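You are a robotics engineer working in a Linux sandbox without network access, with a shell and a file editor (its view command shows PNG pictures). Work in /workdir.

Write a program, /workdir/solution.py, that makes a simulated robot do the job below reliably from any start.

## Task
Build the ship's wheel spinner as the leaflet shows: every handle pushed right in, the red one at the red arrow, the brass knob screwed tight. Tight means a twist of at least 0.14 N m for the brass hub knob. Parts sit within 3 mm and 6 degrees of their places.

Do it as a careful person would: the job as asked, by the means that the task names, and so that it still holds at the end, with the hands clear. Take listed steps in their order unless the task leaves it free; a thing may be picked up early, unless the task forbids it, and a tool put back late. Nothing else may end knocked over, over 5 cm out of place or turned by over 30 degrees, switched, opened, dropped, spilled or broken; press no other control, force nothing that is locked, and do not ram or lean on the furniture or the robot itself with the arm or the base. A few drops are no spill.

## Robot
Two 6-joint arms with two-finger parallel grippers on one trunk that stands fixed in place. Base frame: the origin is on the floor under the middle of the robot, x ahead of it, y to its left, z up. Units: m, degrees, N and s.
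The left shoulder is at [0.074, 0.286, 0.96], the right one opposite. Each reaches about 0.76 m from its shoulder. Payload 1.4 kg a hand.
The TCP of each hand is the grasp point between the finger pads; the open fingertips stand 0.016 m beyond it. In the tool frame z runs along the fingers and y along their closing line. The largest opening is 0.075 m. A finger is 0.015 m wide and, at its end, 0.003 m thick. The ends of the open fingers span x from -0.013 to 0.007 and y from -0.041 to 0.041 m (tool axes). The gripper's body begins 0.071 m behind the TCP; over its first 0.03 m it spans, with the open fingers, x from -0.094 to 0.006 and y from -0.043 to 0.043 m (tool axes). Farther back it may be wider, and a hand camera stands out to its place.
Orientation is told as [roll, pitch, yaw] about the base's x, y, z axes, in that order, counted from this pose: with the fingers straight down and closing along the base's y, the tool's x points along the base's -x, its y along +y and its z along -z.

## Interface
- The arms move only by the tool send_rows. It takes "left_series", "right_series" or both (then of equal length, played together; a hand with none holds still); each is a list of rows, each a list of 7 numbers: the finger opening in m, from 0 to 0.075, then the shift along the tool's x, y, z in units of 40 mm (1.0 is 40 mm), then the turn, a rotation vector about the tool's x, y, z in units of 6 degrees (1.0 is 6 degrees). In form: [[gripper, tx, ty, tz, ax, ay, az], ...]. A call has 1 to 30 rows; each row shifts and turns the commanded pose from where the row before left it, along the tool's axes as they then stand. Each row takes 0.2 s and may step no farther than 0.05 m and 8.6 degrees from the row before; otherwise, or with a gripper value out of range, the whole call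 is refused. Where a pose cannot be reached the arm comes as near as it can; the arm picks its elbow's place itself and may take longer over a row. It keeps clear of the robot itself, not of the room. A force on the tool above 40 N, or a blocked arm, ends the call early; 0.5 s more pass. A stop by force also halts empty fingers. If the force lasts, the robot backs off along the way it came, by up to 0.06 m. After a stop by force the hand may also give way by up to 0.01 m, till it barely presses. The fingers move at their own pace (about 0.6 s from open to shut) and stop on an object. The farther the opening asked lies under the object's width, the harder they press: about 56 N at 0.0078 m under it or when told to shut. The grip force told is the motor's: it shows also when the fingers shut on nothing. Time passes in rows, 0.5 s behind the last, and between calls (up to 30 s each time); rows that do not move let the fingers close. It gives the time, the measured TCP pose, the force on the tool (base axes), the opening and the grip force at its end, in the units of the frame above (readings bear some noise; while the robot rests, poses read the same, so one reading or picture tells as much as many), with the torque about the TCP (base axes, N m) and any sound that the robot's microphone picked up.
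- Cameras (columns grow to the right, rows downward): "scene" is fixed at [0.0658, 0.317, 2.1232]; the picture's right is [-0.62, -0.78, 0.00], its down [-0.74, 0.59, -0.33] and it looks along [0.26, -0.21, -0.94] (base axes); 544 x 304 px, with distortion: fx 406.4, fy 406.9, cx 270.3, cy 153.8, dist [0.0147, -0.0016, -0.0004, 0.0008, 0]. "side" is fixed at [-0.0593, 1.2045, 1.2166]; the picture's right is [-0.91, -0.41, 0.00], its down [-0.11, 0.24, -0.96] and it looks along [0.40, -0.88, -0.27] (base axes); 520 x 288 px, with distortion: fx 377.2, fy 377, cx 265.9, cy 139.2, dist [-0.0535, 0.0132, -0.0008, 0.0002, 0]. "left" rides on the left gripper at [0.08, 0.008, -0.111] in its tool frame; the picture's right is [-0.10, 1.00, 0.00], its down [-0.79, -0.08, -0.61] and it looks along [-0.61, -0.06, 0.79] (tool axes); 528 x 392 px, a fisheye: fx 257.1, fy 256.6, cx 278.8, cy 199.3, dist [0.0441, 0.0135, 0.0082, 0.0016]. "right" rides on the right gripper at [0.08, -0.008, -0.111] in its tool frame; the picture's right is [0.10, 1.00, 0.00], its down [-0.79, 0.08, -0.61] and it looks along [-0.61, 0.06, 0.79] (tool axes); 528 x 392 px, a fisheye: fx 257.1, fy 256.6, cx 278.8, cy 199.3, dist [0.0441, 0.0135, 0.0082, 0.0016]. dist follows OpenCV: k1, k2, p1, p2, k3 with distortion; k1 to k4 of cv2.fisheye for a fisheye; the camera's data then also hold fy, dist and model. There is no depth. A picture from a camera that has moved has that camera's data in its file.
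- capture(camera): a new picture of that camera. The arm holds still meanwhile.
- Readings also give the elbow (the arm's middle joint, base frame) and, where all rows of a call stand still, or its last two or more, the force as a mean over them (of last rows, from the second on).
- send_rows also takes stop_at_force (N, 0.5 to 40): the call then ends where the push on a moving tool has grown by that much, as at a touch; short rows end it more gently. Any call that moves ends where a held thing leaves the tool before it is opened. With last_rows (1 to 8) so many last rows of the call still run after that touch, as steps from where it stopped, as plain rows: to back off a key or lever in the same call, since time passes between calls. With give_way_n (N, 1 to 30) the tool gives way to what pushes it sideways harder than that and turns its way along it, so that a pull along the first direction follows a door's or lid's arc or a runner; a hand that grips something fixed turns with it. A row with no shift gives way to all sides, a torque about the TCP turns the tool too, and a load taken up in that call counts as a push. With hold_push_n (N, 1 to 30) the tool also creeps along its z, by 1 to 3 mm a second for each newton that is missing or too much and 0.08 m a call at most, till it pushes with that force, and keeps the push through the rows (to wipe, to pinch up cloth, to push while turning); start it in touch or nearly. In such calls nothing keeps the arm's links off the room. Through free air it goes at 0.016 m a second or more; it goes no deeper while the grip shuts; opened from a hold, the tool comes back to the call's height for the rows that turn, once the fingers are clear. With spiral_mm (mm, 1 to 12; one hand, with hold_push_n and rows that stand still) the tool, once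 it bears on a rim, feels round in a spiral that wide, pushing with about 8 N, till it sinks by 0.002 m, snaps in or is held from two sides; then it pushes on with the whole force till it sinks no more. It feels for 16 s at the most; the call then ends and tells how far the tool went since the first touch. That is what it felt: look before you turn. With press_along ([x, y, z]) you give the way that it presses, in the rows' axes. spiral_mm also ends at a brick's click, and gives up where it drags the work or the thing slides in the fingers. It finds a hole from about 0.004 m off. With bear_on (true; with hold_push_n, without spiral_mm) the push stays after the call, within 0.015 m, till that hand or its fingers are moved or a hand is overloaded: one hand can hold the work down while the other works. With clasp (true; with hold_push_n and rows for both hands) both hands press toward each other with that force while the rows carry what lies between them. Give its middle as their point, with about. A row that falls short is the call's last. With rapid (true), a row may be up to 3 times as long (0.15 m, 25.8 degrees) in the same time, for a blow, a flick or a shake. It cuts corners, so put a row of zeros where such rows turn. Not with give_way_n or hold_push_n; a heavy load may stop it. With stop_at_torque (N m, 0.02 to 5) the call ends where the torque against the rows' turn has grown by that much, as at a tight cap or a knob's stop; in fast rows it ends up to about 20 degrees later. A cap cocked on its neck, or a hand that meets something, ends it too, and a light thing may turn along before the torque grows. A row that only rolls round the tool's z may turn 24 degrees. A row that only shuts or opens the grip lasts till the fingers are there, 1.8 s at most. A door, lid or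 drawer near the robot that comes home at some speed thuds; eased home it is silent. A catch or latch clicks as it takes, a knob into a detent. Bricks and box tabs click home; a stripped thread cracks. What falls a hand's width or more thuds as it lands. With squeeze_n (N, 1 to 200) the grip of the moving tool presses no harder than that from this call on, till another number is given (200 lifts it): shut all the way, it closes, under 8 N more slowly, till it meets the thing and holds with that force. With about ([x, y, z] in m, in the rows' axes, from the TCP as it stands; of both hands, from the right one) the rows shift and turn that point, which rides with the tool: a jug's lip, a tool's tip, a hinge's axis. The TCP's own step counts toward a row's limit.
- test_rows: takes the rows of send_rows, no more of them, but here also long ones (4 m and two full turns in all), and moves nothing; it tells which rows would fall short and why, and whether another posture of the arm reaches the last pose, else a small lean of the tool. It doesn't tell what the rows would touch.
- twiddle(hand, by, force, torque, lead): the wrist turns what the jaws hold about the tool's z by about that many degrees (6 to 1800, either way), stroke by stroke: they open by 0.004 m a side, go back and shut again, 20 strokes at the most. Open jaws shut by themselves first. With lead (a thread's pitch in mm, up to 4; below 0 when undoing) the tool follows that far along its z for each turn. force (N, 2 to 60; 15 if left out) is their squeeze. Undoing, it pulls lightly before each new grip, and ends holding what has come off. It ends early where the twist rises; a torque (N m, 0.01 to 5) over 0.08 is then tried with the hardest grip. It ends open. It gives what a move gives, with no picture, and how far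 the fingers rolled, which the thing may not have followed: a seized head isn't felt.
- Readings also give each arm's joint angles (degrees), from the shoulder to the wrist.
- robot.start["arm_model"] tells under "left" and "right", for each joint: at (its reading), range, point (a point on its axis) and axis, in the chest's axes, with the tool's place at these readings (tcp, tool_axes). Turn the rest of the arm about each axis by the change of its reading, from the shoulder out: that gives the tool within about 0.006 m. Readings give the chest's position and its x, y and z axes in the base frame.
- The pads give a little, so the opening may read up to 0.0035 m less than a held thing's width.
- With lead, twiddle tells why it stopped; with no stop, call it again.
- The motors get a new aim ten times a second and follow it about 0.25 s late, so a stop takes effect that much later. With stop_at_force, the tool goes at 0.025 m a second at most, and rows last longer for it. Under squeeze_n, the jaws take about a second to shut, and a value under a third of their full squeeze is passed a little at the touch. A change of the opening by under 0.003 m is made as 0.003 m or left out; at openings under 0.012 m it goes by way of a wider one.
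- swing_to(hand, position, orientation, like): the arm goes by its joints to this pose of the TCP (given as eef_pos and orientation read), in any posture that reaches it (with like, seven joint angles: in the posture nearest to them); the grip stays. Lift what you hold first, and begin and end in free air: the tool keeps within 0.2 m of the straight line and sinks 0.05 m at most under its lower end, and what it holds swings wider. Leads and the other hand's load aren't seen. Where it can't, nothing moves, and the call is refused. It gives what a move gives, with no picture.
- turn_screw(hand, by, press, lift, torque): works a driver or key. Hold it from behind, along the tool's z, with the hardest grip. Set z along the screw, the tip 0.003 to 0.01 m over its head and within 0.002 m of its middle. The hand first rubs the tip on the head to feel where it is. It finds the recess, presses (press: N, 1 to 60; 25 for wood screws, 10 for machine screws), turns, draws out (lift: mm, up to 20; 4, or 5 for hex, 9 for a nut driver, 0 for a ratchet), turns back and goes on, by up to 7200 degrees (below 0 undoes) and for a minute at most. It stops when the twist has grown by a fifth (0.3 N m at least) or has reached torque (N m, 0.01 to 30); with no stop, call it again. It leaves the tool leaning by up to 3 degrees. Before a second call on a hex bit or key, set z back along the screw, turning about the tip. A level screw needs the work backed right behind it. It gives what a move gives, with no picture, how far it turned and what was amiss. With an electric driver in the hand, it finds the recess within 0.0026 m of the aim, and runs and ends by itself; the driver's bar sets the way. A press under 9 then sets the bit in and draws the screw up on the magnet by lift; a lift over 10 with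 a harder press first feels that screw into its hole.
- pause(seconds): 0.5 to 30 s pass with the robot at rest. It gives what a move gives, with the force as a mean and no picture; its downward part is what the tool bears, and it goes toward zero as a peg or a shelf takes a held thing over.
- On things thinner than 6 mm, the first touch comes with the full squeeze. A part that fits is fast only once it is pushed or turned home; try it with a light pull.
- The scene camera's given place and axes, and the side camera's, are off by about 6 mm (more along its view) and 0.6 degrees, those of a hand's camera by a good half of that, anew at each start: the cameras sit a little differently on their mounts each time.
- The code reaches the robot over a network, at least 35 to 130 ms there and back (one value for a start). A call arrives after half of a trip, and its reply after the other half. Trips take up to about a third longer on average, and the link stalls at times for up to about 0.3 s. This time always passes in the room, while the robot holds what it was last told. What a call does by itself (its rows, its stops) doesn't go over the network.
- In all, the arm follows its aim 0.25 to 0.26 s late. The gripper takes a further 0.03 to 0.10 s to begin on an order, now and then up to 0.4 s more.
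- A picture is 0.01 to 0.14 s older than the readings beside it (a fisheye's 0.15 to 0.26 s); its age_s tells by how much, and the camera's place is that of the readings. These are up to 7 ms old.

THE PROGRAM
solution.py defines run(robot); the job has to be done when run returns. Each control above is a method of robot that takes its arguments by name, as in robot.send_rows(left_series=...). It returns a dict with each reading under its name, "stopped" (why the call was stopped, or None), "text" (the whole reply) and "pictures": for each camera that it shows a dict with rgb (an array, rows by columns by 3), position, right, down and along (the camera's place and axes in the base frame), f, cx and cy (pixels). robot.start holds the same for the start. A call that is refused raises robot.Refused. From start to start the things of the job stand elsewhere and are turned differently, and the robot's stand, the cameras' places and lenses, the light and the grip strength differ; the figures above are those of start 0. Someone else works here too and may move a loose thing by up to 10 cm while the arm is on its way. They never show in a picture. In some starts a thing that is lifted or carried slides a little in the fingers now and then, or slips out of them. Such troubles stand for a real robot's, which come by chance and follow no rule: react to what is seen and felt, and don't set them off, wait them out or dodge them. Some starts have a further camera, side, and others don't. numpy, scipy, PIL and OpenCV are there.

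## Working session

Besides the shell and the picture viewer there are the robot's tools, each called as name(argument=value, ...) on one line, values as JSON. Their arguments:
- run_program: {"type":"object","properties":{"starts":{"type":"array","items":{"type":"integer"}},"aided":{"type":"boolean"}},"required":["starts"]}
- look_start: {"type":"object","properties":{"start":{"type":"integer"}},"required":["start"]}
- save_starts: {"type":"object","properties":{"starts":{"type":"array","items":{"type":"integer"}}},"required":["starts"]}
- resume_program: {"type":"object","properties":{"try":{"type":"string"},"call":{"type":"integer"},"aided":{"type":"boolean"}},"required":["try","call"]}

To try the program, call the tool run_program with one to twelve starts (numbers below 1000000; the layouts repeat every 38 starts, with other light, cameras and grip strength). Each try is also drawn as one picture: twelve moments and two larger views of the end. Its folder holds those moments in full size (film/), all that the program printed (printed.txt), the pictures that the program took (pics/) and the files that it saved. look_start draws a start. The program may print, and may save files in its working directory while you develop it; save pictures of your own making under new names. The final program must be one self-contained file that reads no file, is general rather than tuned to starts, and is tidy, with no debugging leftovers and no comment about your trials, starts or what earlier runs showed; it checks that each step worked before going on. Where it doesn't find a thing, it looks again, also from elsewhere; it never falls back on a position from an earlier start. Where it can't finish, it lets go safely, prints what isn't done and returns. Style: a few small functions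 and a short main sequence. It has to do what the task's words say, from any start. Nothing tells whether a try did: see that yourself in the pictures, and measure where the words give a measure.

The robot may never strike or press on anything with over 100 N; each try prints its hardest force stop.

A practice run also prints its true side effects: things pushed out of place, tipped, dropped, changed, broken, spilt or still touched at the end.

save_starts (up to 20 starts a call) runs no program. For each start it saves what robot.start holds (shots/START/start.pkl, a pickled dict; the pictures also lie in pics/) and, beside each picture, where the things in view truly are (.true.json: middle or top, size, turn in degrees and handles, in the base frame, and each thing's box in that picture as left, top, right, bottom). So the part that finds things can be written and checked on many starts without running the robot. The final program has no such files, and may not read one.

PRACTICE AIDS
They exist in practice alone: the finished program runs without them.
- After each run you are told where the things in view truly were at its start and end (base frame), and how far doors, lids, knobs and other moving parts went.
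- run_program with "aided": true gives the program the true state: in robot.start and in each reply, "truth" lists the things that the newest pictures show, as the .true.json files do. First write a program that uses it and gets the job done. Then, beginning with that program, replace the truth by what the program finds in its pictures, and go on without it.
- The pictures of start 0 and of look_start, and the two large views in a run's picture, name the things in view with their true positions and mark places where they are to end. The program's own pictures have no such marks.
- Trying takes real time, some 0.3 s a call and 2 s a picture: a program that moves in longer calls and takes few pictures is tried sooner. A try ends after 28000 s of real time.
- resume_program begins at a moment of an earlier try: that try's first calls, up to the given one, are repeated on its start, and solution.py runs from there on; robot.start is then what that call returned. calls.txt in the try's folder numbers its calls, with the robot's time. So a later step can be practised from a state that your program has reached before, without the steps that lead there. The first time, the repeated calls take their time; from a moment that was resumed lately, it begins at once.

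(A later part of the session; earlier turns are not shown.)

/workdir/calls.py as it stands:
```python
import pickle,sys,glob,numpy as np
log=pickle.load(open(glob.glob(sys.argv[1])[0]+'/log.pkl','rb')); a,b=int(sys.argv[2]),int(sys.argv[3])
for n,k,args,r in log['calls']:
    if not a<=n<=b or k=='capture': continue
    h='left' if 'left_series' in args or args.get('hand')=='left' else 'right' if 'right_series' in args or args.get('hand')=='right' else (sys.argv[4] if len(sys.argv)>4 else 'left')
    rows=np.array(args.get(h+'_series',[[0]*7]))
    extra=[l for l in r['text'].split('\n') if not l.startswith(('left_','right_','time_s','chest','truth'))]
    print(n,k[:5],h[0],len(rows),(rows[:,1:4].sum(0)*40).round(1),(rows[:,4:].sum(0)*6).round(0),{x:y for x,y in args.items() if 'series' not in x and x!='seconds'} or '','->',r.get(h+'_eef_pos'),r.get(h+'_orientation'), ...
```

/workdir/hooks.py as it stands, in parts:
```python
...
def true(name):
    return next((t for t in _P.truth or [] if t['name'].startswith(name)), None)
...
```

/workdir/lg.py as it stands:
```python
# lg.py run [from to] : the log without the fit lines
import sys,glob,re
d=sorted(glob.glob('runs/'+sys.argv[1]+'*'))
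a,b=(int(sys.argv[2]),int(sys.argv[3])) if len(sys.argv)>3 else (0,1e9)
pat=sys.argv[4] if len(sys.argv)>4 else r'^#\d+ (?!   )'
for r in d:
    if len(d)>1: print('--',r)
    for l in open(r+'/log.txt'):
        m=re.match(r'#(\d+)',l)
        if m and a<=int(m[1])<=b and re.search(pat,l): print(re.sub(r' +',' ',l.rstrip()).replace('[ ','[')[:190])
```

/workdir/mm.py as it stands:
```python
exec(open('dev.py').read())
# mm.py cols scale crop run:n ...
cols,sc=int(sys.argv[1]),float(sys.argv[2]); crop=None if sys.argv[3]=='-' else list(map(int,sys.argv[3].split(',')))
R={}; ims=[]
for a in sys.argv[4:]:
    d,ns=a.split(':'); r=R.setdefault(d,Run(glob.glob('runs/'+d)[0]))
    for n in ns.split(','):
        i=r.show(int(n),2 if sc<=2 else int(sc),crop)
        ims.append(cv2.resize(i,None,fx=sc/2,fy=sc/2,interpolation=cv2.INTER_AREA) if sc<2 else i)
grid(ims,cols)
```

run_program(starts=[13,14,15,16,17,18,19,20,21,2,22,23], aided=true)

```text
start 13: the program ran to its end; ended at 1022 s after 687 calls; force stops 0; side effects: none; picture: runs/034_start13/film.png
truly, at the start (base frame, m): numbered spinner base middle [0.514, 0.115, 0.797], turned -80.0 degrees; ship wheel middle [0.441, 0.46, 0.78], turned -115.0 degrees; wheel handle middle [0.414, -0.155, 0.788], turned 177.0 degrees; wheel handle middle [0.424, -0.279, 0.788], turned 177.0 degrees; wheel handle middle [0.472, -0.15, 0.788], turned 177.0 degrees; red wheel handle middle [0.482, -0.275, 0.788], turned 177.0 degrees; wheel handle middle [0.529, -0.146, 0.788], turned 177.0 degrees; wheel handle middle [0.539, -0.27, 0.788], turned 177.0 degrees; brass hub knob middle [0.584, -0.175, 0.781], turned -85.0 degrees; side plate middle [0.48, -0.59, 0.77], turned -90.0 degrees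; wheel board middle [0.491, 0.452, 0.771], turned -89.0 degrees; handle board middle [0.499, -0.211, 0.773], turned -85.0 degrees
truly, at the end (base frame, m): numbered spinner base middle [0.521, 0.126, 0.797], turned -81.0 degrees; ship wheel middle [0.521, 0.127, 0.811], turned -78.0 degrees; wheel handle middle [0.597, 0.193, 0.81], turned -61.0 degrees; wheel handle middle [0.425, 0.158, 0.81], turned 61.0 degrees; wheel handle middle [0.617, 0.094, 0.81], turned -120.0 degrees; red wheel handle middle [0.541, 0.027, 0.81], turned 178.0 degrees; wheel handle middle [0.501, 0.226, 0.81], turned 0.0 degrees; wheel handle middle [0.445, 0.059, 0.81], turned 119.0 degrees; brass hub knob middle [0.521, 0.126, 0.836], turned 17.0 degrees; handle board middle [0.498, -0.211, 0.773], turned -86.0 degrees; wheel board middle [0.491, 0.452, 0.771], turned -89.0 degrees; side plate middle [0.48, -0.59, 0.77], turned -90.0 degrees; striped menu card middle [0.727, -0.304, 0.799], turned -121.0 degrees
calls 687 cpu 87 robot time 1022.3

start 14: the program ran to its end; ended at 943 s after 632 calls; force stops 0; side effects: none; picture: runs/034_start14/film.png
truly, at the start (base frame, m): numbered spinner base middle [0.488, 0.138, 0.797], turned 153.0 degrees; ship wheel middle [0.47, 0.423, 0.78], turned 70.0 degrees; wheel handle middle [0.438, -0.121, 0.788], turned 172.0 degrees; wheel handle middle [0.438, -0.246, 0.788], turned 172.0 degrees; wheel handle middle [0.496, -0.122, 0.788], turned 172.0 degrees; red wheel handle middle [0.496, -0.247, 0.788], turned 172.0 degrees; wheel handle middle [0.554, -0.122, 0.788], turned 172.0 degrees; wheel handle middle [0.554, -0.247, 0.788], turned 172.0 degrees; brass hub knob middle [0.606, -0.155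, 0.781], turned -90.0 degrees; side plate middle [0.48, -0.59, 0.77], turned -90.0 degrees; handle board middle [0.518, -0.185, 0.773], turned -90.0 degrees
truly, at the end (base frame, m): numbered spinner base middle [0.497, 0.151, 0.797], turned 145.0 degrees; ship wheel middle [0.497, 0.151, 0.811], turned -75.0 degrees; wheel handle middle [0.569, 0.222, 0.81], turned 145.0 degrees; wheel handle middle [0.399, 0.177, 0.81], turned 64.0 degrees; wheel handle middle [0.594, 0.124, 0.81], turned 86.0 degrees; red wheel handle middle [0.523, 0.053, 0.81], turned -176.0 degrees; wheel handle middle [0.47, 0.249, 0.81], turned 4.0 degrees; wheel handle middle [0.425, 0.08, 0.81], turned -8.0 degrees; brass hub knob middle [0.497, 0.151, 0.836], turned -1.0 degrees; handle board middle [0.518, -0.185, 0.773], turned -90.0 degrees; wheel board middle [0.512, 0.465, 0.771], turned -90.0 degrees; side plate middle [0.48, -0.59, 0.77], turned -90.0 degrees; striped menu card middle [0.727, -0.304, 0.799], turned -121.0 degrees
calls 632 cpu 81 robot time 942.8

start 15: the program ran to its end; ended at 1096 s after 779 calls; force stops 0; side effects: none; picture: runs/034_start15/film.png
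truly, at the start (base frame, m): numbered spinner base middle [0.513, 0.004, 0.797], turned -81.0 degrees; ship wheel middle [0.433, 0.298, 0.78], turned 25.0 degrees; wheel handle middle [0.418, -0.245, 0.788], turned 172.0 degrees; wheel handle middle [0.417, -0.37, 0.788], turned 172.0 degrees; wheel handle middle [0.476, -0.245, 0.788], turned 172.0 degrees; red wheel handle middle [0.475, -0.37, 0.788], turned 172.0 degrees; wheel handle middle [0.534, -0.245, 0.788], turned 172.0 degrees; wheel handle middle [0.533, -0.37, 0.788], turned 172.0 degrees; brass hub knob middle [0.586, -0.279, 0.781], turned -90.0 degrees; handle board middle [0.498, -0.308, 0.773], turned -90.0 degrees
truly, at the end (base frame, m): numbered spinner base middle [0.512, 0.009, 0.797], turned -81.0 degrees; ship wheel middle [0.512, 0.009, 0.811], turned -86.0 degrees; wheel handle middle [0.597, 0.067, 0.81], turned -70.0 degrees; wheel handle middle [0.421, 0.053, 0.81], turned 52.0 degrees; wheel handle middle [0.605, -0.036, 0.81], turned -130.0 degrees; red wheel handle middle [0.519, -0.092, 0.81], turned 15.0 degrees; wheel handle middle [0.504, 0.11, 0.81], turned -7.0 degrees; wheel handle middle [0.429, -0.048, 0.81], turned 112.0 degrees; brass hub knob middle [0.512, 0.009, 0.836], turned 1.0 degrees; handle board middle [0.497, -0.308, 0.773], turned -90.0 degrees; wheel board middle [0.5, 0.362, 0.771], turned -92.0 degrees; striped menu card middle [0.727, -0.404, 0.799], turned -121.0 degrees
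calls 779 cpu 110 robot time 1095.7

start 16: the program ran to its end; ended at 865 s after 601 calls; force stops 0; side effects: none; picture: runs/034_start16/film.png
truly, at the start (base frame, m): numbered spinner base middle [0.446, 0.123, 0.797], turned -173.0 degrees; ship wheel middle [0.419, 0.48, 0.78], turned -22.0 degrees; wheel handle middle [0.378, -0.106, 0.788], turned 173.0 degrees; wheel handle middle [0.38, -0.231, 0.788], turned 173.0 degrees; wheel handle middle [0.436, -0.105, 0.788], turned 173.0 degrees; red wheel handle middle [0.438, -0.23, 0.788], turned 173.0 degrees; wheel handle middle [0.494, -0.105, 0.788], turned 173.0 degrees; wheel handle middle [0.496, -0.23, 0.788], turned 173.0 degrees; brass hub knob middle [0.54, -0.119, 0.781], turned 76.0 degrees; handle board middle [0.459, -0.168, 0.773], turned -89.0 degrees; spinner leaflet middle [0.72, 0.13, 0.893], turned -90.0 degrees; wheel board middle [0.444, 0.447, 0.771], turned -93.0 degrees
truly, at the end (base frame, m): numbered spinner base middle [0.453, 0.137, 0.797], turned -176.0 degrees; ship wheel middle [0.453, 0.137, 0.811], turned -75.0 degrees; wheel handle middle [0.526, 0.209, 0.81], turned -59.0 degrees; wheel handle middle [0.356, 0.164, 0.81], turned 64.0 degrees; wheel handle middle [0.551, 0.109, 0.81], turned -120.0 degrees; red wheel handle middle [0.478, 0.038, 0.81], turned 179.0 degrees; wheel handle middle [0.427, 0.236, 0.81], turned 2.0 degrees; wheel handle middle [0.381, 0.067, 0.81], turned 122.0 degrees; brass hub knob middle [0.453, 0.137, 0.836], turned 174.0 degrees; handle board middle [0.459, -0.168, 0.773], turned -89.0 degrees; wheel board middle [0.444, 0.447, 0.771], turned -93.0 degrees; side plate middle [0.43, -0.59, 0.77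], turned -90.0 degrees; striped menu card middle [0.677, -0.304, 0.799], turned -121.0 degrees; wrapped lifebuoy biscuit middle [0.694, -0.437, 0.831], turned -119.0 degrees; wrapped lifebuoy biscuit middle [0.695, -0.436, 0.813], turned -122.0 degrees; wrapped sailboat biscuit middle [0.695, -0.437, 0.795], turned -123.0 degrees
calls 601 cpu 72 robot time 865.2

start 17: the program ran to its end; ended at 959 s after 667 calls; force stops 0; side effects: none; picture: runs/034_start17/film.png
truly, at the start (base frame, m): numbered spinner base middle [0.421, 0.109, 0.797], turned -101.0 degrees; ship wheel middle [0.368, 0.418, 0.78], turned 19.0 degrees; wheel handle middle [0.327, -0.16, 0.788], turned 172.0 degrees; wheel handle middle [0.326, -0.285, 0.788], turned 171.0 degrees; wheel handle middle [0.385, -0.161, 0.788], turned 172.0 degrees; red wheel handle middle [0.384, -0.286, 0.788], turned 171.0 degrees; wheel handle middle [0.443, -0.161, 0.788], turned 172.0 degrees; wheel handle middle [0.442, -0.286, 0.788], turned 171.0 degrees; brass hub knob middle [0.519, -0.187, 0.781], turned 149.0 degrees; handle board middle [0.407, -0.224, 0.773], turned -91.0 degrees; striped menu card middle [0.627, -0.354, 0.799], turned -121.0 degrees; spinner leaflet middle [0.67, 0.08, 0.893], turned -90.0 degrees; wrapped whale biscuit middle [0.704, -0.385, 0.831], turned -119.0 degrees; wrapped lifebuoy biscuit middle [0.644, -0.487, 0.831], turned -119.0 degrees; wrapped whale biscuit middle [0.704, -0.385, 0.813], turned -119.0 degrees
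truly, at the end (base frame, m): numbered spinner base middle [0.427, 0.136, 0.797], turned -116.0 degrees; ship wheel middle [0.427, 0.137, 0.811], turned -68.0 degrees; wheel handle middle [0.489, 0.217, 0.81], turned 154.0 degrees; wheel handle middle [0.327, 0.151, 0.81], turned -87.0 degrees; wheel handle middle [0.528, 0.124, 0.81], turned -108.0 degrees; red wheel handle middle [0.466, 0.043, 0.81], turned 36.0 degrees; wheel handle middle [0.389, 0.231, 0.81], turned -147.0 degrees; wheel handle middle [0.366, 0.056, 0.81], turned 111.0 degrees; brass hub knob middle [0.427, 0.136, 0.836], turned -116.0 degrees; handle board middle [0.407, -0.224, 0.773], turned -91.0 degrees; wheel board middle [0.396, 0.443, 0.771], turned -90.0 degrees; striped menu card middle [0.627, -0.354, 0.799], turned -121.0 degrees; striped menu card middle [0.644, 0.456, 0.802], turned -55.0 degrees; side plate middle [0.38, -0.64, 0.77], turned -90.0 degrees; wrapped lifebuoy biscuit middle [0.644, -0.487, 0.831], turned -119.0 degrees; wrapped lifebuoy biscuit middle [0.645, -0.486, 0.813], turned -122.0 degrees
calls 667 cpu 82 robot time 958.9

start 18: the program ran to its end; ended at 1055 s after 741 calls; force stops 0; side effects: none; picture: runs/034_start18/film.png
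truly, at the start (base frame, m): numbered spinner base middle [0.492, 0.181, 0.797], turned -88.0 degrees; ship wheel middle [0.39, 0.545, 0.78], turned 113.0 degrees; wheel handle middle [0.381, -0.077, 0.788], turned 167.0 degrees; wheel handle middle [0.371, -0.202, 0.788], turned 167.0 degrees; wheel handle middle [0.439, -0.082, 0.788], turned 167.0 degrees; red wheel handle middle [0.429, -0.207, 0.788], turned 167.0 degrees; wheel handle middle [0.497, -0.087, 0.788], turned 167.0 degrees; wheel handle middle [0.487, -0.211, 0.788], turned 167.0 degrees; brass hub knob middle [0.571, -0.111, 0.781], turned -152.0 degrees; side plate middle [0.43, -0.54, 0.77], turned -90.0 degrees; handle board middle [0.456, -0.147, 0.773], turned -95.0 degrees; wheel board middle [0.449, 0.474, 0.771], turned -94.0 degrees
truly, at the end (base frame, m): numbered spinner base middle [0.496, 0.189, 0.797], turned -94.0 degrees; ship wheel middle [0.496, 0.189, 0.811], turned -69.0 degrees; wheel handle middle [0.56, 0.268, 0.81], turned 153.0 degrees; wheel handle middle [0.396, 0.203, 0.81], turned 69.0 degrees; wheel handle middle [0.596, 0.174, 0.81], turned -110.0 degrees; red wheel handle middle [0.533, 0.095, 0.81], turned 32.0 degrees; wheel handle middle [0.459, 0.283, 0.81], turned 10.0 degrees; wheel handle middle [0.434, 0.11, 0.81], turned 129.0 degrees; brass hub knob middle [0.496, 0.189, 0.836], turned -54.0 degrees; handle board middle [0.456, -0.147, 0.773], turned -95.0 degrees; wheel board middle [0.449, 0.474, 0.771], turned -94.0 degrees; side plate middle [0.43, -0.54, 0.77], turned -90.0 degrees; striped menu card middle [0.677, -0.254, 0.799], turned -121.0 degrees; wrapped lifebuoy biscuit middle [0.694, -0.387, 0.831], turned -119.0 degrees; wrapped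 lifebuoy biscuit middle [0.695, -0.386, 0.813], turned -122.0 degrees; wrapped sailboat biscuit middle [0.695, -0.387, 0.795], turned -123.0 degrees
calls 741 cpu 101 robot time 1055.1

start 19: the program ran to its end; ended at 935 s after 601 calls; force stops 0; side effects: none; picture: runs/034_start19/film.png
truly, at the start (base frame, m): numbered spinner base middle [0.433, 0.148, 0.797], turned -92.0 degrees; ship wheel middle [0.423, 0.51, 0.78], turned 167.0 degrees; wheel handle middle [0.367, -0.118, 0.788], turned 176.0 degrees; wheel handle middle [0.375, -0.243, 0.788], turned 176.0 degrees; wheel handle middle [0.425, -0.114, 0.788], turned 176.0 degrees; red wheel handle middle [0.433, -0.239, 0.788], turned 176.0 degrees; wheel handle middle [0.482, -0.11, 0.788], turned 176.0 degrees; wheel handle middle [0.491, -0.235, 0.788], turned 176.0 degrees; brass hub knob middle [0.556, -0.12, 0.781], turned -157.0 degrees; side plate middle [0.43, -0.59, 0.77], turned -90.0 degrees; handle board middle [0.451, -0.176, 0.773], turned -86.0 degrees; spinner leaflet middle [0.72, 0.13, 0.893], turned -90.0 degrees
truly, at the end (base frame, m): numbered spinner base middle [0.449, 0.164, 0.797], turned -97.0 degrees; ship wheel middle [0.449, 0.165, 0.811], turned -65.0 degrees; wheel handle middle [0.506, 0.249, 0.81], turned -45.0 degrees; wheel handle middle [0.348, 0.173, 0.81], turned 74.0 degrees; wheel handle middle [0.55, 0.157, 0.81], turned -105.0 degrees; red wheel handle middle [0.492, 0.073, 0.81], turned -168.0 degrees; wheel handle middle [0.406, 0.257, 0.81], turned 12.0 degrees; wheel handle middle [0.391, 0.082, 0.81], turned 133.0 degrees; brass hub knob middle [0.449, 0.164, 0.836], turned -56.0 degrees; handle board middle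 [0.449, -0.176, 0.773], turned -86.0 degrees; wheel board middle [0.447, 0.482, 0.771], turned -91.0 degrees; side plate middle [0.43, -0.59, 0.77], turned -90.0 degrees; striped menu card middle [0.677, -0.304, 0.799], turned -121.0 degrees; wrapped lifebuoy biscuit middle [0.694, -0.437, 0.831], turned -119.0 degrees; spinner leaflet middle [0.72, 0.13, 0.893], turned -90.0 degrees
calls 601 cpu 80 robot time 934.8

start 20: the program ran to its end; ended at 926 s after 631 calls; force stops 0; side effects: none; picture: runs/034_start20/film.png
truly, at the start (base frame, m): numbered spinner base middle [0.467, 0.203, 0.797], turned 105.0 degrees; ship wheel middle [0.418, 0.477, 0.78], turned 60.0 degrees; wheel handle middle [0.38, -0.057, 0.788], turned 174.0 degrees; wheel handle middle [0.384, -0.182, 0.788], turned 174.0 degrees; wheel handle middle [0.438, -0.056, 0.788], turned 174.0 degrees; red wheel handle middle [0.442, -0.18, 0.788], turned 174.0 degrees; wheel handle middle [0.496, -0.054, 0.788], turned 174.0 degrees; wheel handle middle [0.5, -0.179, 0.788], turned 174.0 degrees; brass hub knob middle [0.575, -0.055, 0.781], turned -34.0 degrees; side plate middle [0.43, -0.54, 0.77], turned -90.0 degrees; handle board middle [0.462, -0.118, 0.773], turned -88.0 degrees; spinner leaflet middle [0.72, 0.18, 0.893], turned -90.0 degrees
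truly, at the end (base frame, m): numbered spinner base middle [0.472, 0.211, 0.797], turned 98.0 degrees; ship wheel middle [0.472, 0.211, 0.811], turned -69.0 degrees; wheel handle middle [0.537, 0.289, 0.81], turned 151.0 degrees; wheel handle middle [0.372, 0.228, 0.81], turned -68.0 degrees; wheel handle middle [0.572, 0.196, 0.81], turned -110.0 degrees; red wheel handle middle [0.508, 0.117, 0.81], turned -170.0 degrees; wheel handle middle [0.437, 0.306, 0.81], turned -149.0 degrees; wheel handle middle [0.408, 0.133, 0.81], turned 126.0 degrees; brass hub knob middle [0.472, 0.211, 0.836], turned 63.0 degrees; handle board middle [0.462, -0.118, 0.773], turned -88.0 degrees; wheel board middle [0.462, 0.515, 0.771], turned -90.0 degrees; side plate middle [0.43, -0.54, 0.77], turned -90.0 degrees; striped menu card middle [0.677, -0.254, 0.799], turned -121.0 degrees; wrapped lifebuoy biscuit middle [0.694, -0.387, 0.831], turned -119.0 degrees; wrapped lifebuoy biscuit middle [0.695, -0.386, 0.813], turned -122.0 degrees; wrapped sailboat biscuit middle [0.695, -0.387, 0.795], turned -123.0 degrees
calls 631 cpu 77 robot time 926.3

start 21: the program ran to its end; ended at 1382 s after 1037 calls; force stops 2, the hardest at 40 N; side effects: none; picture: runs/034_start21/film.png
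truly, at the start (base frame, m): numbered spinner base middle [0.413, 0.088, 0.797], turned -106.0 degrees; ship wheel middle [0.377, 0.425, 0.78], turned 178.0 degrees; wheel handle middle [0.315, -0.162, 0.788], turned 173.0 degrees; wheel handle middle [0.317, -0.287, 0.788], turned 173.0 degrees; wheel handle middle [0.373, -0.161, 0.788], turned 173.0 degrees; red wheel handle middle [0.375, -0.286, 0.788], turned 173.0 degrees; wheel handle middle [0.431, -0.16, 0.788], turned 173.0 degrees; wheel handle middle [0.433, -0.285, 0.788], turned 173.0 degrees; brass hub knob middle [0.476, -0.183, 0.781], turned 97.0 degrees; handle board middle [0.396, -0.224, 0.773], turned -89.0 degrees; striped menu card middle [0.627, -0.354, 0.799], turned -121.0 degrees; spinner leaflet middle [0.67, 0.08, 0.893], turned -90.0 degrees; wheel board middle [0.404, 0.413, 0.771], turned -86.0 degrees; wrapped lifebuoy biscuit middle [0.644, -0.487, 0.831], turned -119.0 degrees
truly, at the end (base frame, m): numbered spinner base middle [0.426, 0.112, 0.797], turned -117.0 degrees; ship wheel middle [0.426, 0.113, 0.811], turned -72.0 degrees; wheel handle middle [0.525, 0.091, 0.81], turned -116.0 degrees; wheel handle middle [0.394, 0.21, 0.81], turned 5.0 degrees; wheel handle middle [0.356, 0.037, 0.81], turned 135.0 degrees; red wheel handle middle [0.456, 0.015, 0.81], turned -177.0 degrees; wheel handle middle [0.494, 0.188, 0.81], turned -54.0 degrees; wheel handle middle [0.326, 0.135, 0.81], turned 64.0 degrees; brass hub knob middle [0.426, 0.112, 0.836], turned -158.0 degrees; handle board middle [0.395, -0.224, 0.773], turned -90.0 degrees; wheel board middle [0.404, 0.413, 0.771], turned -86.0 degrees; striped menu card middle [0.627, -0.354, 0.799], turned -121.0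 degrees; striped menu card middle [0.644, 0.456, 0.802], turned -55.0 degrees; side plate middle [0.38, -0.64, 0.77], turned -90.0 degrees; wrapped lifebuoy biscuit middle [0.644, -0.487, 0.831], turned -119.0 degrees; wrapped lifebuoy biscuit middle [0.645, -0.486, 0.813], turned -122.0 degrees
calls 1037 cpu 158 robot time 1382.0

start 2: the program ran to its end; ended at 1330 s after 905 calls; force stops 0; side effects: none; picture: runs/034_start2/film.png
truly, at the start (base frame, m): numbered spinner base middle [0.474, 0.085, 0.797], turned -113.0 degrees; ship wheel middle [0.468, 0.477, 0.78], turned -25.0 degrees; wheel handle middle [0.433, -0.186, 0.788], turned 171.0 degrees; wheel handle middle [0.431, -0.311, 0.788], turned 171.0 degrees; wheel handle middle [0.491, -0.187, 0.788], turned 171.0 degrees; red wheel handle middle [0.489, -0.312, 0.788], turned 171.0 degrees; wheel handle middle [0.549, -0.188, 0.788], turned 171.0 degrees; wheel handle middle [0.547, -0.313, 0.788], turned 171.0 degrees; brass hub knob middle [0.6, -0.222, 0.781], turned -91.0 degrees; side plate middle [0.48, -0.64, 0.77], turned -90.0 degrees; handle board middle [0.512, -0.251, 0.773], turned -91.0 degrees
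truly, at the end (base frame, m): numbered spinner base middle [0.501, 0.109, 0.797], turned -117.0 degrees; ship wheel middle [0.5, 0.109, 0.811], turned -84.0 degrees; wheel handle middle [0.594, 0.068, 0.81], turned -128.0 degrees; wheel handle middle [0.489, 0.21, 0.81], turned -161.0 degrees; wheel handle middle [0.419, 0.049, 0.81], turned 128.0 degrees; red wheel handle middle [0.512, 0.008, 0.81], turned 175.0 degrees; wheel handle middle [0.582, 0.17, 0.81], turned -64.0 degrees; wheel handle middle [0.407, 0.15, 0.81], turned -101.0 degrees; brass hub knob middle [0.501, 0.109, 0.836], turned 0.0 degrees; handle board middle [0.511, -0.251, 0.773], turned -91.0 degrees; wheel board middle [0.495, 0.427, 0.771], turned -91.0 degrees; side plate middle [0.48, -0.64, 0.77], turned -90.0 degrees; striped menu card middle [0.727, -0.354, 0.799], turned -121.0 degrees
calls 905 cpu 139 robot time 1329.5

start 22: the program ran to its end; ended at 132 s after 111 calls; force stops 6, the hardest at 43 N; side effects: none; picture: runs/034_start22/film.png
truly, at the start (base frame, m): numbered spinner base middle [0.405, 0.017, 0.797], turned 172.0 degrees; ship wheel middle [0.392, 0.268, 0.78], turned 180.0 degrees; wheel handle middle [0.329, -0.224, 0.788], turned 173.0 degrees; wheel handle middle [0.331, -0.349, 0.788], turned 173.0 degrees; wheel handle middle [0.387, -0.223, 0.788], turned 173.0 degrees; red wheel handle middle [0.389, -0.348, 0.788], turned 173.0 degrees; wheel handle middle [0.445, -0.221, 0.788], turned 173.0 degrees; wheel handle middle [0.447, -0.346, 0.788], turned 173.0 degrees; brass hub knob middle [0.497, -0.254, 0.781], turned -89.0 degrees; handle board middle [0.41, -0.285, 0.773], turned -89.0 degrees; spinner leaflet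 middle [0.67, 0.03, 0.893], turned -90.0 degrees; striped menu card middle [0.627, -0.404, 0.799], turned -121.0 degrees; wheel board middle [0.401, 0.364, 0.771], turned -92.0 degrees
truly, at the end (base frame, m): numbered spinner base middle [0.405, 0.017, 0.797], turned 172.0 degrees; ship wheel middle [0.393, 0.269, 0.78], turned 180.0 degrees; wheel handle middle [0.329, -0.224, 0.788], turned 173.0 degrees; wheel handle middle [0.331, -0.349, 0.788], turned 173.0 degrees; wheel handle middle [0.387, -0.223, 0.788], turned 173.0 degrees; red wheel handle middle [0.389, -0.348, 0.788], turned 173.0 degrees; wheel handle middle [0.445, -0.221, 0.788], turned 173.0 degrees; wheel handle middle [0.447, -0.346, 0.788], turned 173.0 degrees; brass hub knob middle [0.497, -0.254, 0.781], turned -89.0 degrees; handle board middle [0.41, -0.285, 0.773], turned -89.0 degrees; wheel board middle [0.402, 0.364, 0.771], turned -92.0 degrees; striped menu card middle [0.627, -0.404, 0.799], turned -121.0 degrees; striped menu card middle [0.644, 0.406, 0.802], turned -55.0 degrees; wrapped whale biscuit middle [0.669, 0.501, 0.831], turned -53.0 degrees; wrapped lifebuoy biscuit middle [0.644, -0.537, 0.831], turned -119.0 degrees; wrapped lifebuoy biscuit middle [0.666, 0.5, 0.813], turned -55.0 degrees
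Not done: the left hand was stopped on its way
calls 111 cpu 12 robot time 132.2

start 23: the program ran to its end; ended at 1260 s after 844 calls; force stops 3, the hardest at 41 N; side effects: none; picture: runs/034_start23/film.png
truly, at the start (base frame, m): numbered spinner base middle [0.44, 0.078, 0.797], turned -4.0 degrees; ship wheel middle [0.452, 0.441, 0.78], turned 56.0 degrees; wheel handle middle [0.373, -0.148, 0.788], turned 170.0 degrees; wheel handle middle [0.367, -0.273, 0.788], turned 170.0 degrees; wheel handle middle [0.431, -0.15, 0.788], turned 170.0 degrees; red wheel handle middle [0.425, -0.275, 0.788], turned 170.0 degrees; wheel handle middle [0.489, -0.153, 0.788], turned 170.0 degrees; wheel handle middle [0.483, -0.278, 0.788], turned 170.0 degrees; brass hub knob middle [0.539, -0.188, 0.781], turned -92.0 degrees; handle board middle [0.45, -0.214, 0.773], turned -92.0 degrees; striped menu card middle [0.677, -0.304, 0.799], turned -121.0 degrees
truly, at the end (base frame, m): numbered spinner base middle [0.44, 0.095, 0.797], turned -15.0 degrees; ship wheel middle [0.44, 0.096, 0.811], turned -71.0 degrees; wheel handle middle [0.508, 0.174, 0.81], turned -55.0 degrees; wheel handle middle [0.374, 0.019, 0.81], turned -29.0 degrees; wheel handle middle [0.542, 0.076, 0.81], turned -117.0 degrees; red wheel handle middle [0.474, -0.001, 0.81], turned -175.0 degrees; wheel handle middle [0.407, 0.192, 0.81], turned 7.0 degrees; wheel handle middle [0.34, 0.114, 0.81], turned 68.0 degrees; brass hub knob middle [0.44, 0.095, 0.836], turned -3.0 degrees; handle board middle [0.449, -0.214, 0.773], turned -92.0 degrees; wheel board middle [0.452, 0.441, 0.771], turned -94.0 degrees; side plate middle [0.43, -0.59,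 0.77], turned -90.0 degrees; striped menu card middle [0.677, -0.304, 0.799], turned -121.0 degrees; wrapped lifebuoy biscuit middle [0.694, -0.437, 0.831], turned -119.0 degrees; wrapped lifebuoy biscuit middle [0.695, -0.436, 0.813], turned -122.0 degrees; wrapped sailboat biscuit middle [0.695, -0.437, 0.795], turned -123.0 degrees
calls 844 cpu 139 robot time 1259.6
```

```bash
cd /workdir; python3 lg.py 034 0 9999 'INJECT|FAILED|stopped: (?!.*torque)|lay back' | cut -c1-130; python3 lg.py 034_start22 0 32 | cut -c1-150;  python3 calls.py runs/034_start22 8 24 left 120 | cut -c1-230
```

```text
-- runs/034_start13
#22 INJECT lower_wheel base [0.095 0. 0. ] 20
#27 FAILED mount_wheel the left hand does not reach its aim
#124 INJECT start_knob base [-0.095 0. 0. ] -20
#378 INJECT pick_handle board [0. 0.05 0. ] 8
-- runs/034_start14
#22 INJECT lower_wheel base [-0.095 0. 0. ] -25
#87 INJECT start_knob base [0. 0.095 0. ] 20
#273 INJECT present_hole base [-0.095 0. 0. ] 15
-- runs/034_start15
#22 INJECT lower_wheel base [0. 0.095 0. ] 0
#118 INJECT start_knob base [0. -0.095 -0. ] 0
#334 INJECT find_arrow base [-0.0672 0.0672 0. ] 0
-- runs/034_start16
#22 INJECT lower_wheel base [0. -0.095 -0. ] 30
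#109 INJECT start_knob base [0.095 0. 0. ] 10
#299 INJECT pick_handle board [-0.095 0. 0. ] -10
-- runs/034_start17
#10 INJECT approach [0.095 0. 0. ] 25
#267 INJECT find_handle board [0.095 0. 0. ] 15
#276 INJECT present_hole base [0. 0.095 0. ] -20
-- runs/034_start18
#10 INJECT approach [-0.095 0. 0. ] -25
#81 INJECT pick_knob knob [0.095 0. 0. ] 0
#306 INJECT present_hole base [0. -0.095 -0. ] 25
-- runs/034_start19
#10 INJECT approach [0. 0.095 0. ] 15
#56 INJECT pick_knob knob [-0.095 0. 0. ] 0
#300 INJECT pick_handle board [0. -0.095 -0. ] 0
-- runs/034_start2
#386 INJECT drop
#389 FAILED fit_handle a part slipped out of the fingers
#456 FAILED fit_handle a handle is not right in
#774 lay back [397.1 0.7 768.2] tilt [0. 0.] yaw 14.5 0.0 10
#872 FAILED fit_handle a handle is not right in
-- runs/034_start20
#10 INJECT approach [0. -0.095 -0. ] 10
#55 INJECT pick_knob knob [0. 0.095 0. ] 0
#309 INJECT pick_handle board [0.095 0. 0. ] 0
-- runs/034_start21
#23 INJECT lower_wheel base [0.0672 0.0672 0. ] 0
#55 INJECT pick_knob knob [0. -0.095 -0. ] 0
#409 INJECT drop
#412 FAILED fit_handle a part slipped out of the fingers
#904 lay back [348.6 -6.1 768.2] tilt [0. 0.] yaw 33.4 0.0 0
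#917 send_rows stopped: stopped in row 1 (right hand): the force on the tool passed its limit at 40 N (the readings are from after
#917 FAILED fit_handle the right hand was stopped on its way
#948 lay back [349. -7.4 768.2] tilt [0. 0.] yaw 34.1 0.0 0
#982 send_rows stopped: stopped in row 1 (right hand): the force on the tool passed its limit at 40 N (the readings are from after
-- runs/034_start22
#22 send_rows stopped: stopped in row 1 (left hand): the force on the tool passed its limit at 42 N (the readings are from after t
#22 FAILED mount_wheel the left hand was stopped on its way
#39 send_rows stopped: stopped in row 1 (left hand): the force on the tool passed its limit at 42 N (the readings are from after t
#39 FAILED mount_wheel the left hand was stopped on its way
#56 send_rows stopped: stopped in row 1 (left hand): the force on the tool passed its limit at 43 N (the readings are from after t
#56 FAILED mount_wheel the left hand was stopped on its way
#75 send_rows stopped: stopped in row 1 (left hand): the force on the tool passed its limit at 42 N (the readings are from after t
#75 FAILED mount_wheel the left hand was stopped on its way
#92 send_rows stopped: stopped in row 1 (left hand): the force on the tool passed its limit at 40 N (the readings are from after t
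#92 FAILED mount_wheel the left hand was stopped on its way
#109 send_rows stopped: stopped in row 1 (left hand): the force on the tool passed its limit at 40 N (the readings are from after 
#109 FAILED mount_wheel the left hand was stopped on its way
-- runs/034_start23
#48 INJECT pick_knob knob [0.0672 0.0672 0. ] 0
#91 INJECT start_knob base [-0.0672 0.0672 0. ] 0
#529 INJECT drop
#532 FAILED fit_handle a part slipped out of the fingers
#625 lay back [366.4 8. 768.2] tilt [0. 0.] yaw 49.5 0.0 0
#640 send_rows stopped: stopped in row 1 (right hand): the force on the tool passed its limit at 40 N (the readings are from after
#640 FAILED fit_handle the right hand was stopped on its way
#671 lay back [365.5 9.4 768.2] tilt [0. 0.] yaw 54.3 0.0 0
#687 send_rows stopped: stopped in row 1 (right hand): the force on the tool passed its limit at 40 N (the readings are from after
#768 FAILED fit_handle the right hand does not reach its aim
#790 send_rows stopped: stopped in row 2 (left hand): the force on the tool passed its limit at 41 N (the readings are from after 
#790 FAILED fit_handle the left hand was stopped on its way
#0 == survey
#0 faults [22] ['pick_knob', 'lower_wheel', 'drop']
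#7 == mount_wheel
#10 grip [90, -1, 10] -40
#22 send_rows stopped: stopped in row 1 (left hand): the force on the tool passed its limit at 42 N (the readings are from after the stop); the comman
#22 FAILED mount_wheel the left hand was stopped on its way
#24 == mount_wheel
#27 grip [90, -1, 10] -40
8 send_ l 16 [ 54.1 305.7 -23.7] [ -8.  -1. -43.]  -> [0.4339, 0.419, 0.9421] [-0.2, -11.2, 17.8] [-7.2, -2.2, -2.2] [0.05, -0.01, 0.04] 0.0449 left joints allow a turn about the tool's z of: [120.0, -120.0]
9 pause l 1 [0 0 0] [0 0 0]  -> [0.4339, 0.4191, 0.9421] [-0.2, -11.2, 17.9] [-5.2, -1.2, -1.8] [0.07, 0.01, 0.01] 0.0449 
11 send_ l 6 [ 72.3 -64.   51.6] [ 2.  1. 18.]  -> [0.3824, 0.3449, 0.8777] [0.4, -9.2, 0.3] [6.2, 1.2, -0.4] [0.0, 0.06, 0.01] 0.0449 left joints allow a turn about the tool's z of: [110.0, -130.0]
12 send_ l 1 [ 0.1 -0.1 15.1] [-0. -1.  0.]  -> [0.3847, 0.3434, 0.864] [0.8, -10.1, -0.5] [2.7, 1.1, 0.5] [-0.07, 0.07, 0.01] 0.0449 left joints allow a turn about the tool's z of: [110.0, -130.0]
13 pause l 1 [0 0 0] [0 0 0]  -> [0.3846, 0.3433, 0.8638] [0.7, -10.0, -0.5] [0.8, 0.6, 0.5] [-0.03, 0.05, -0.01] 0.0449 
15 send_ l 3 [ 5.2 -0.9 45.9] [-1.  0.  1.]  -> [0.3872, 0.3425, 0.8184] [1.2, -9.9, -1.1] [0.0, 0.7, 3.2] [-0.05, 0.0, 0.03] 0.0449 left joints allow a turn about the tool's z of: [110.0, -130.0]
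16 pause l 1 [0 0 0] [0 0 0]  -> [0.3871, 0.3426, 0.8176] [1.3, -9.9, -1.3] [0.9, 0.9, 1.4] [-0.06, 0.01, 0.03] 0.0449 
18 send_ l 4 [ 4.8 -0.4 28.9] [-0. -0.  0.]  -> [0.3872, 0.3439, 0.7949] [2.1, -9.8, -1.5] [-1.2, -1.1, 19.4] [0.26, -0.12, 0.05] 0.0449 left joints allow a turn about the tool's z of: [110.0, -130.0]
19 send_ l 1 [ 0.9 -1.3  6.5] [ 1. -0.  0.]  -> [0.385, 0.3442, 0.791] [1.8, -9.3, -1.7] [-3.9, -4.0, 29.5] [0.56, -0.37, 0.04] 0.0449 left joints allow a turn about the tool's z of: [110.0, -130.0]
20 send_ l 1 [-1.9 -1.4  3. ] [ 0. -1. -0.]  -> [0.3838, 0.3437, 0.7898] [1.9, -9.2, -1.7] [-6.5, -3.1, 34.6] [0.59, -0.49, 0.05] 0.0449 left joints allow a turn about the tool's z of: [110.0, -130.0]
21 send_ l 1 [-3.3 -0.8  2. ] [ 0. -1. -0.]  -> [0.3834, 0.3438, 0.7893] [1.8, -8.8, -1.7] [-7.3, -4.3, 37.8] [0.72, -0.51, 0.07] 0.0449 left joints allow a turn about the tool's z of: [110.0, -130.0]
22 send_ l 1 [-3.8 -0.9  1.6] [ 0. -1. -0.]  -> [0.3863, 0.3446, 0.7951] [2.2, -9.5, -1.7] [-2.7, -1.7, 18.9] [0.29, -0.12, -0.08] 0.0449 left joints allow a turn about the tool's z of: [110.0, -130.0] stops so far: 1, the hardest
23 send_ l 5 [-14.6   3.3 -86.9] [ 0.  0. -0.]  -> [0.385, 0.345, 0.8748] [2.0, -8.6, -1.6] [-0.4, 0.1, -2.5] [0.03, -0.05, 0.06] 0.0449 left joints allow a turn about the tool's z of: [110.0, -130.0] stops so far: 1, the hardest 
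24 send_ l 6 [ 51.6 -43.6 -84.2] [ 0. -1. -1.]  -> [0.3206, 0.2996, 0.949] [1.0, -10.1, -0.5] [2.6, -0.3, -0.9] [0.01, -0.04, -0.04] 0.0449 left joints allow a turn about the tool's z of: [120.0, -120.0] stops so far: 1, the harde
```

```bash
cd /workdir && python3 mm.py 3 1 - 034_start22:10,14,17; cp v/a.png v/b.png; ls runs/034_start22/film; cat shots/22/pics/000_scene.true.json | head -c 1800
```

```text
00_0s.png
01_17s.png
02_28s.png
03_41s.png
04_53s.png
05_67s.png
06_72s.png
07_86s.png
08_96s.png
09_107s.png
10_120s.png
11_132s.png
{"time_s": 0.0, "things": [{"name": "numbered spinner base", "centre": [0.405, 0.017, 0.797], "size": [0.224, 0.224, 0.075], "yaw": 172.0, "tilt": 0, "foot_top_z": [0.76, 0.835], "box": [245, 140, 334, 227]}, {"name": "ship wheel", "centre": [0.392, 0.268, 0.78], "size": [0.172, 0.172, 0.022], "yaw": 180.0, "tilt": 0, "foot_top_z": [0.769, 0.791], "box": [351, 123, 421, 192]}, {"name": "wheel handle", "centre": [0.329, -0.224, 0.788], "size": [0.018, 0.018, 0.062], "yaw": 173.0, "tilt": 90, "foot_top_z": [0.779, 0.797], "box": [176, 165, 201, 175]}, {"name": "wheel handle", "centre": [0.331, -0.349, 0.788], "size": [0.018, 0.018, 0.062], "yaw": 173.0, "tilt": 90, "foot_top_z": [0.779, 0.797], "box": [134, 176, 152, 185]}, {"name": "wheel handle", "centre": [0.387, -0.223, 0.788], "size": [0.018, 0.018, 0.062], "yaw": 173.0, "tilt": 90, "foot_top_z": [0.779, 0.797], "box": [180, 187, 205, 198]}, {"name": "red wheel handle", "centre": [0.389, -0.348, 0.788], "size": [0.018, 0.018, 0.062], "yaw": 173.0, "tilt": 90, "foot_top_z": [0.779, 0.797], "box": [129, 199, 156, 209]}, {"name": "wheel handle", "centre": [0.445, -0.221, 0.788], "size": [0.018, 0.018, 0.062], "yaw": 173.0, "tilt": 90, "foot_top_z": [0.779, 0.797], "box": [184, 211, 210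, 221]}, {"name": "wheel handle", "centre": [0.447, -0.346, 0.788], "size": [0.018, 0.018, 0.062], "yaw": 173.0, "tilt": 90, "foot_top_z": [0.779, 0.797], "box": [133, 222, 160, 233]}, {"name": "brass hub knob", "centre": [0.497, -0.254, 0.781], "size": [0.032, 0.032, 0.025], "yaw": -89.0, "tilt": 0, "foot_top_z": [0.769, 0.794], "box": [181, 233, 195, 247]}, {"name": "handle board", "centre": [0.41, -0.285, 0.773], "size": [0.27, 0.24, 0.027], "yaw": -89.0, "tilt": 0, "foot_top_z": [0.76, 0.787], "box": [114, 150, 233, 268]}, {"name": "sp
```

View /workdir/v/b.png

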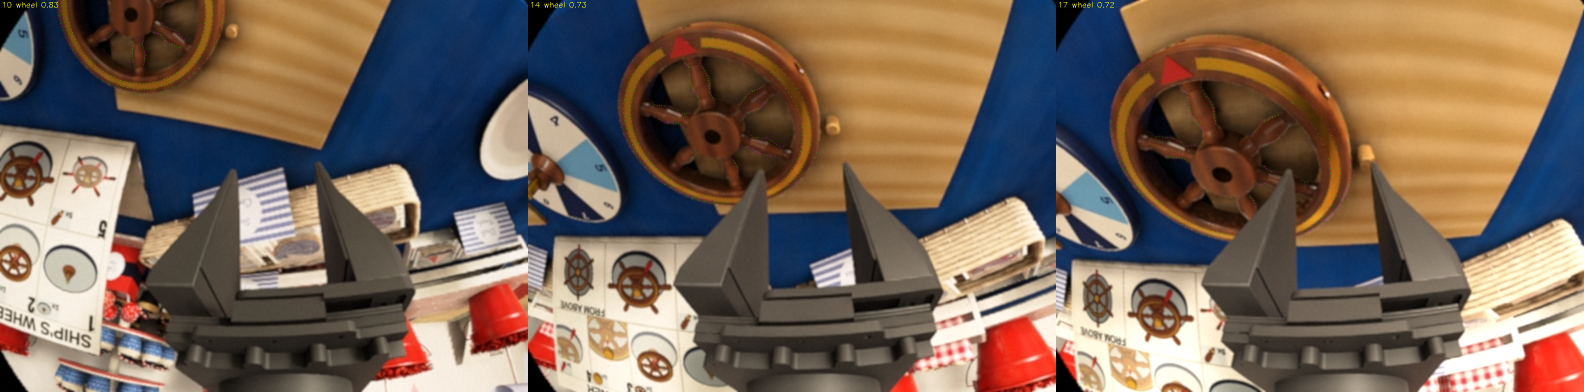

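```bash
cd /workdir && python3 - <<'E'
import json,glob,numpy as np
for s in range(38):
    T={}
    for f in glob.glob(f'shots/{s}/pics/*.true.json'):
        for t in json.load(open(f))['things']: T[t['name']]=t
    w,b=T.get('ship wheel'),T.get('wheel board')
    if not b: print(s,'no board'); continue
    d=np.array(b['centre'][:2])-w['centre'][:2]
    print(s,w['centre'],w['tilt'],b['centre'],b['size'],b['yaw'],'dist',round(np.hypot(*d)*1e3),'dir',round(np.degrees(np.arctan2(d[1],d[0]))),'rel',round((np.degrees(np.arctan2(d[1],d[0]))-w['yaw'])%60), 'base', T['numbered spinner base']['centre'][:2])
E
```

```text
0 no board
1 no board
2 no board
3 [0.37, 0.449, 0.78] 0 [0.412, 0.415, 0.771] [0.27, 0.24, 0.023] -90.0 dist 54 dir -39 rel 45 base [0.371, 0.093]
4 no board
5 no board
6 no board
7 no board
8 [0.453, 0.556, 0.78] 0 [0.453, 0.556, 0.771] [0.27, 0.24, 0.023] -89.0 dist 0 dir 0 rel 59 base [0.415, 0.215]
9 [0.392, 0.525, 0.78] 0 [0.447, 0.45, 0.771] [0.27, 0.24, 0.023] -90.0 dist 93 dir -54 rel 41 base [0.456, 0.154]
10 no board
11 no board
12 no board
13 [0.441, 0.46, 0.78] 0 [0.491, 0.452, 0.771] [0.27, 0.24, 0.023] -89.0 dist 51 dir -9 rel 46 base [0.514, 0.115]
14 no board
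15 no board
16 [0.419, 0.48, 0.78] 0 [0.444, 0.447, 0.771] [0.27, 0.24, 0.023] -93.0 dist 41 dir -53 rel 29 base [0.446, 0.123]
17 no board
18 [0.39, 0.545, 0.78] 0 [0.449, 0.474, 0.771] [0.27, 0.24, 0.023] -94.0 dist 92 dir -50 rel 17 base [0.492, 0.181]
19 no board
20 no board
21 [0.377, 0.425, 0.78] 0 [0.404, 0.413, 0.771] [0.27, 0.24, 0.023] -86.0 dist 30 dir -24 rel 38 base [0.413, 0.088]
22 [0.392, 0.268, 0.78] 0 [0.401, 0.364, 0.771] [0.27, 0.24, 0.023] -92.0 dist 96 dir 85 rel 25 base [0.405, 0.017]
23 no board
24 no board
25 [0.366, 0.318, 0.78] 0 [0.392, 0.357, 0.771] [0.27, 0.24, 0.023] -89.0 dist 47 dir 56 rel 41 base [0.399, 0.057]
26 [0.36, 0.334, 0.78] 0 [0.398, 0.339, 0.771] [0.27, 0.24, 0.023] -90.0 dist 38 dir 7 rel 29 base [0.396, 0.038]
27 no board
28 [0.46, 0.463, 0.78] 0 [0.46, 0.463, 0.771] [0.27, 0.24, 0.023] -90.0 dist 0 dir 0 rel 0 base [0.467, 0.137]
29 no board
30 [0.405, 0.495, 0.78] 0 [0.454, 0.467, 0.771] [0.27, 0.24, 0.023] -87.0 dist 56 dir -30 rel 45 base [0.467, 0.125]
31 no board
32 [0.398, 0.533, 0.78] 0 [0.462, 0.465, 0.771] [0.27, 0.24, 0.023] -90.0 dist 93 dir -47 rel 52 base [0.478, 0.166]
33 no board
34 no board
35 no board
36 no board
37 no board
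```

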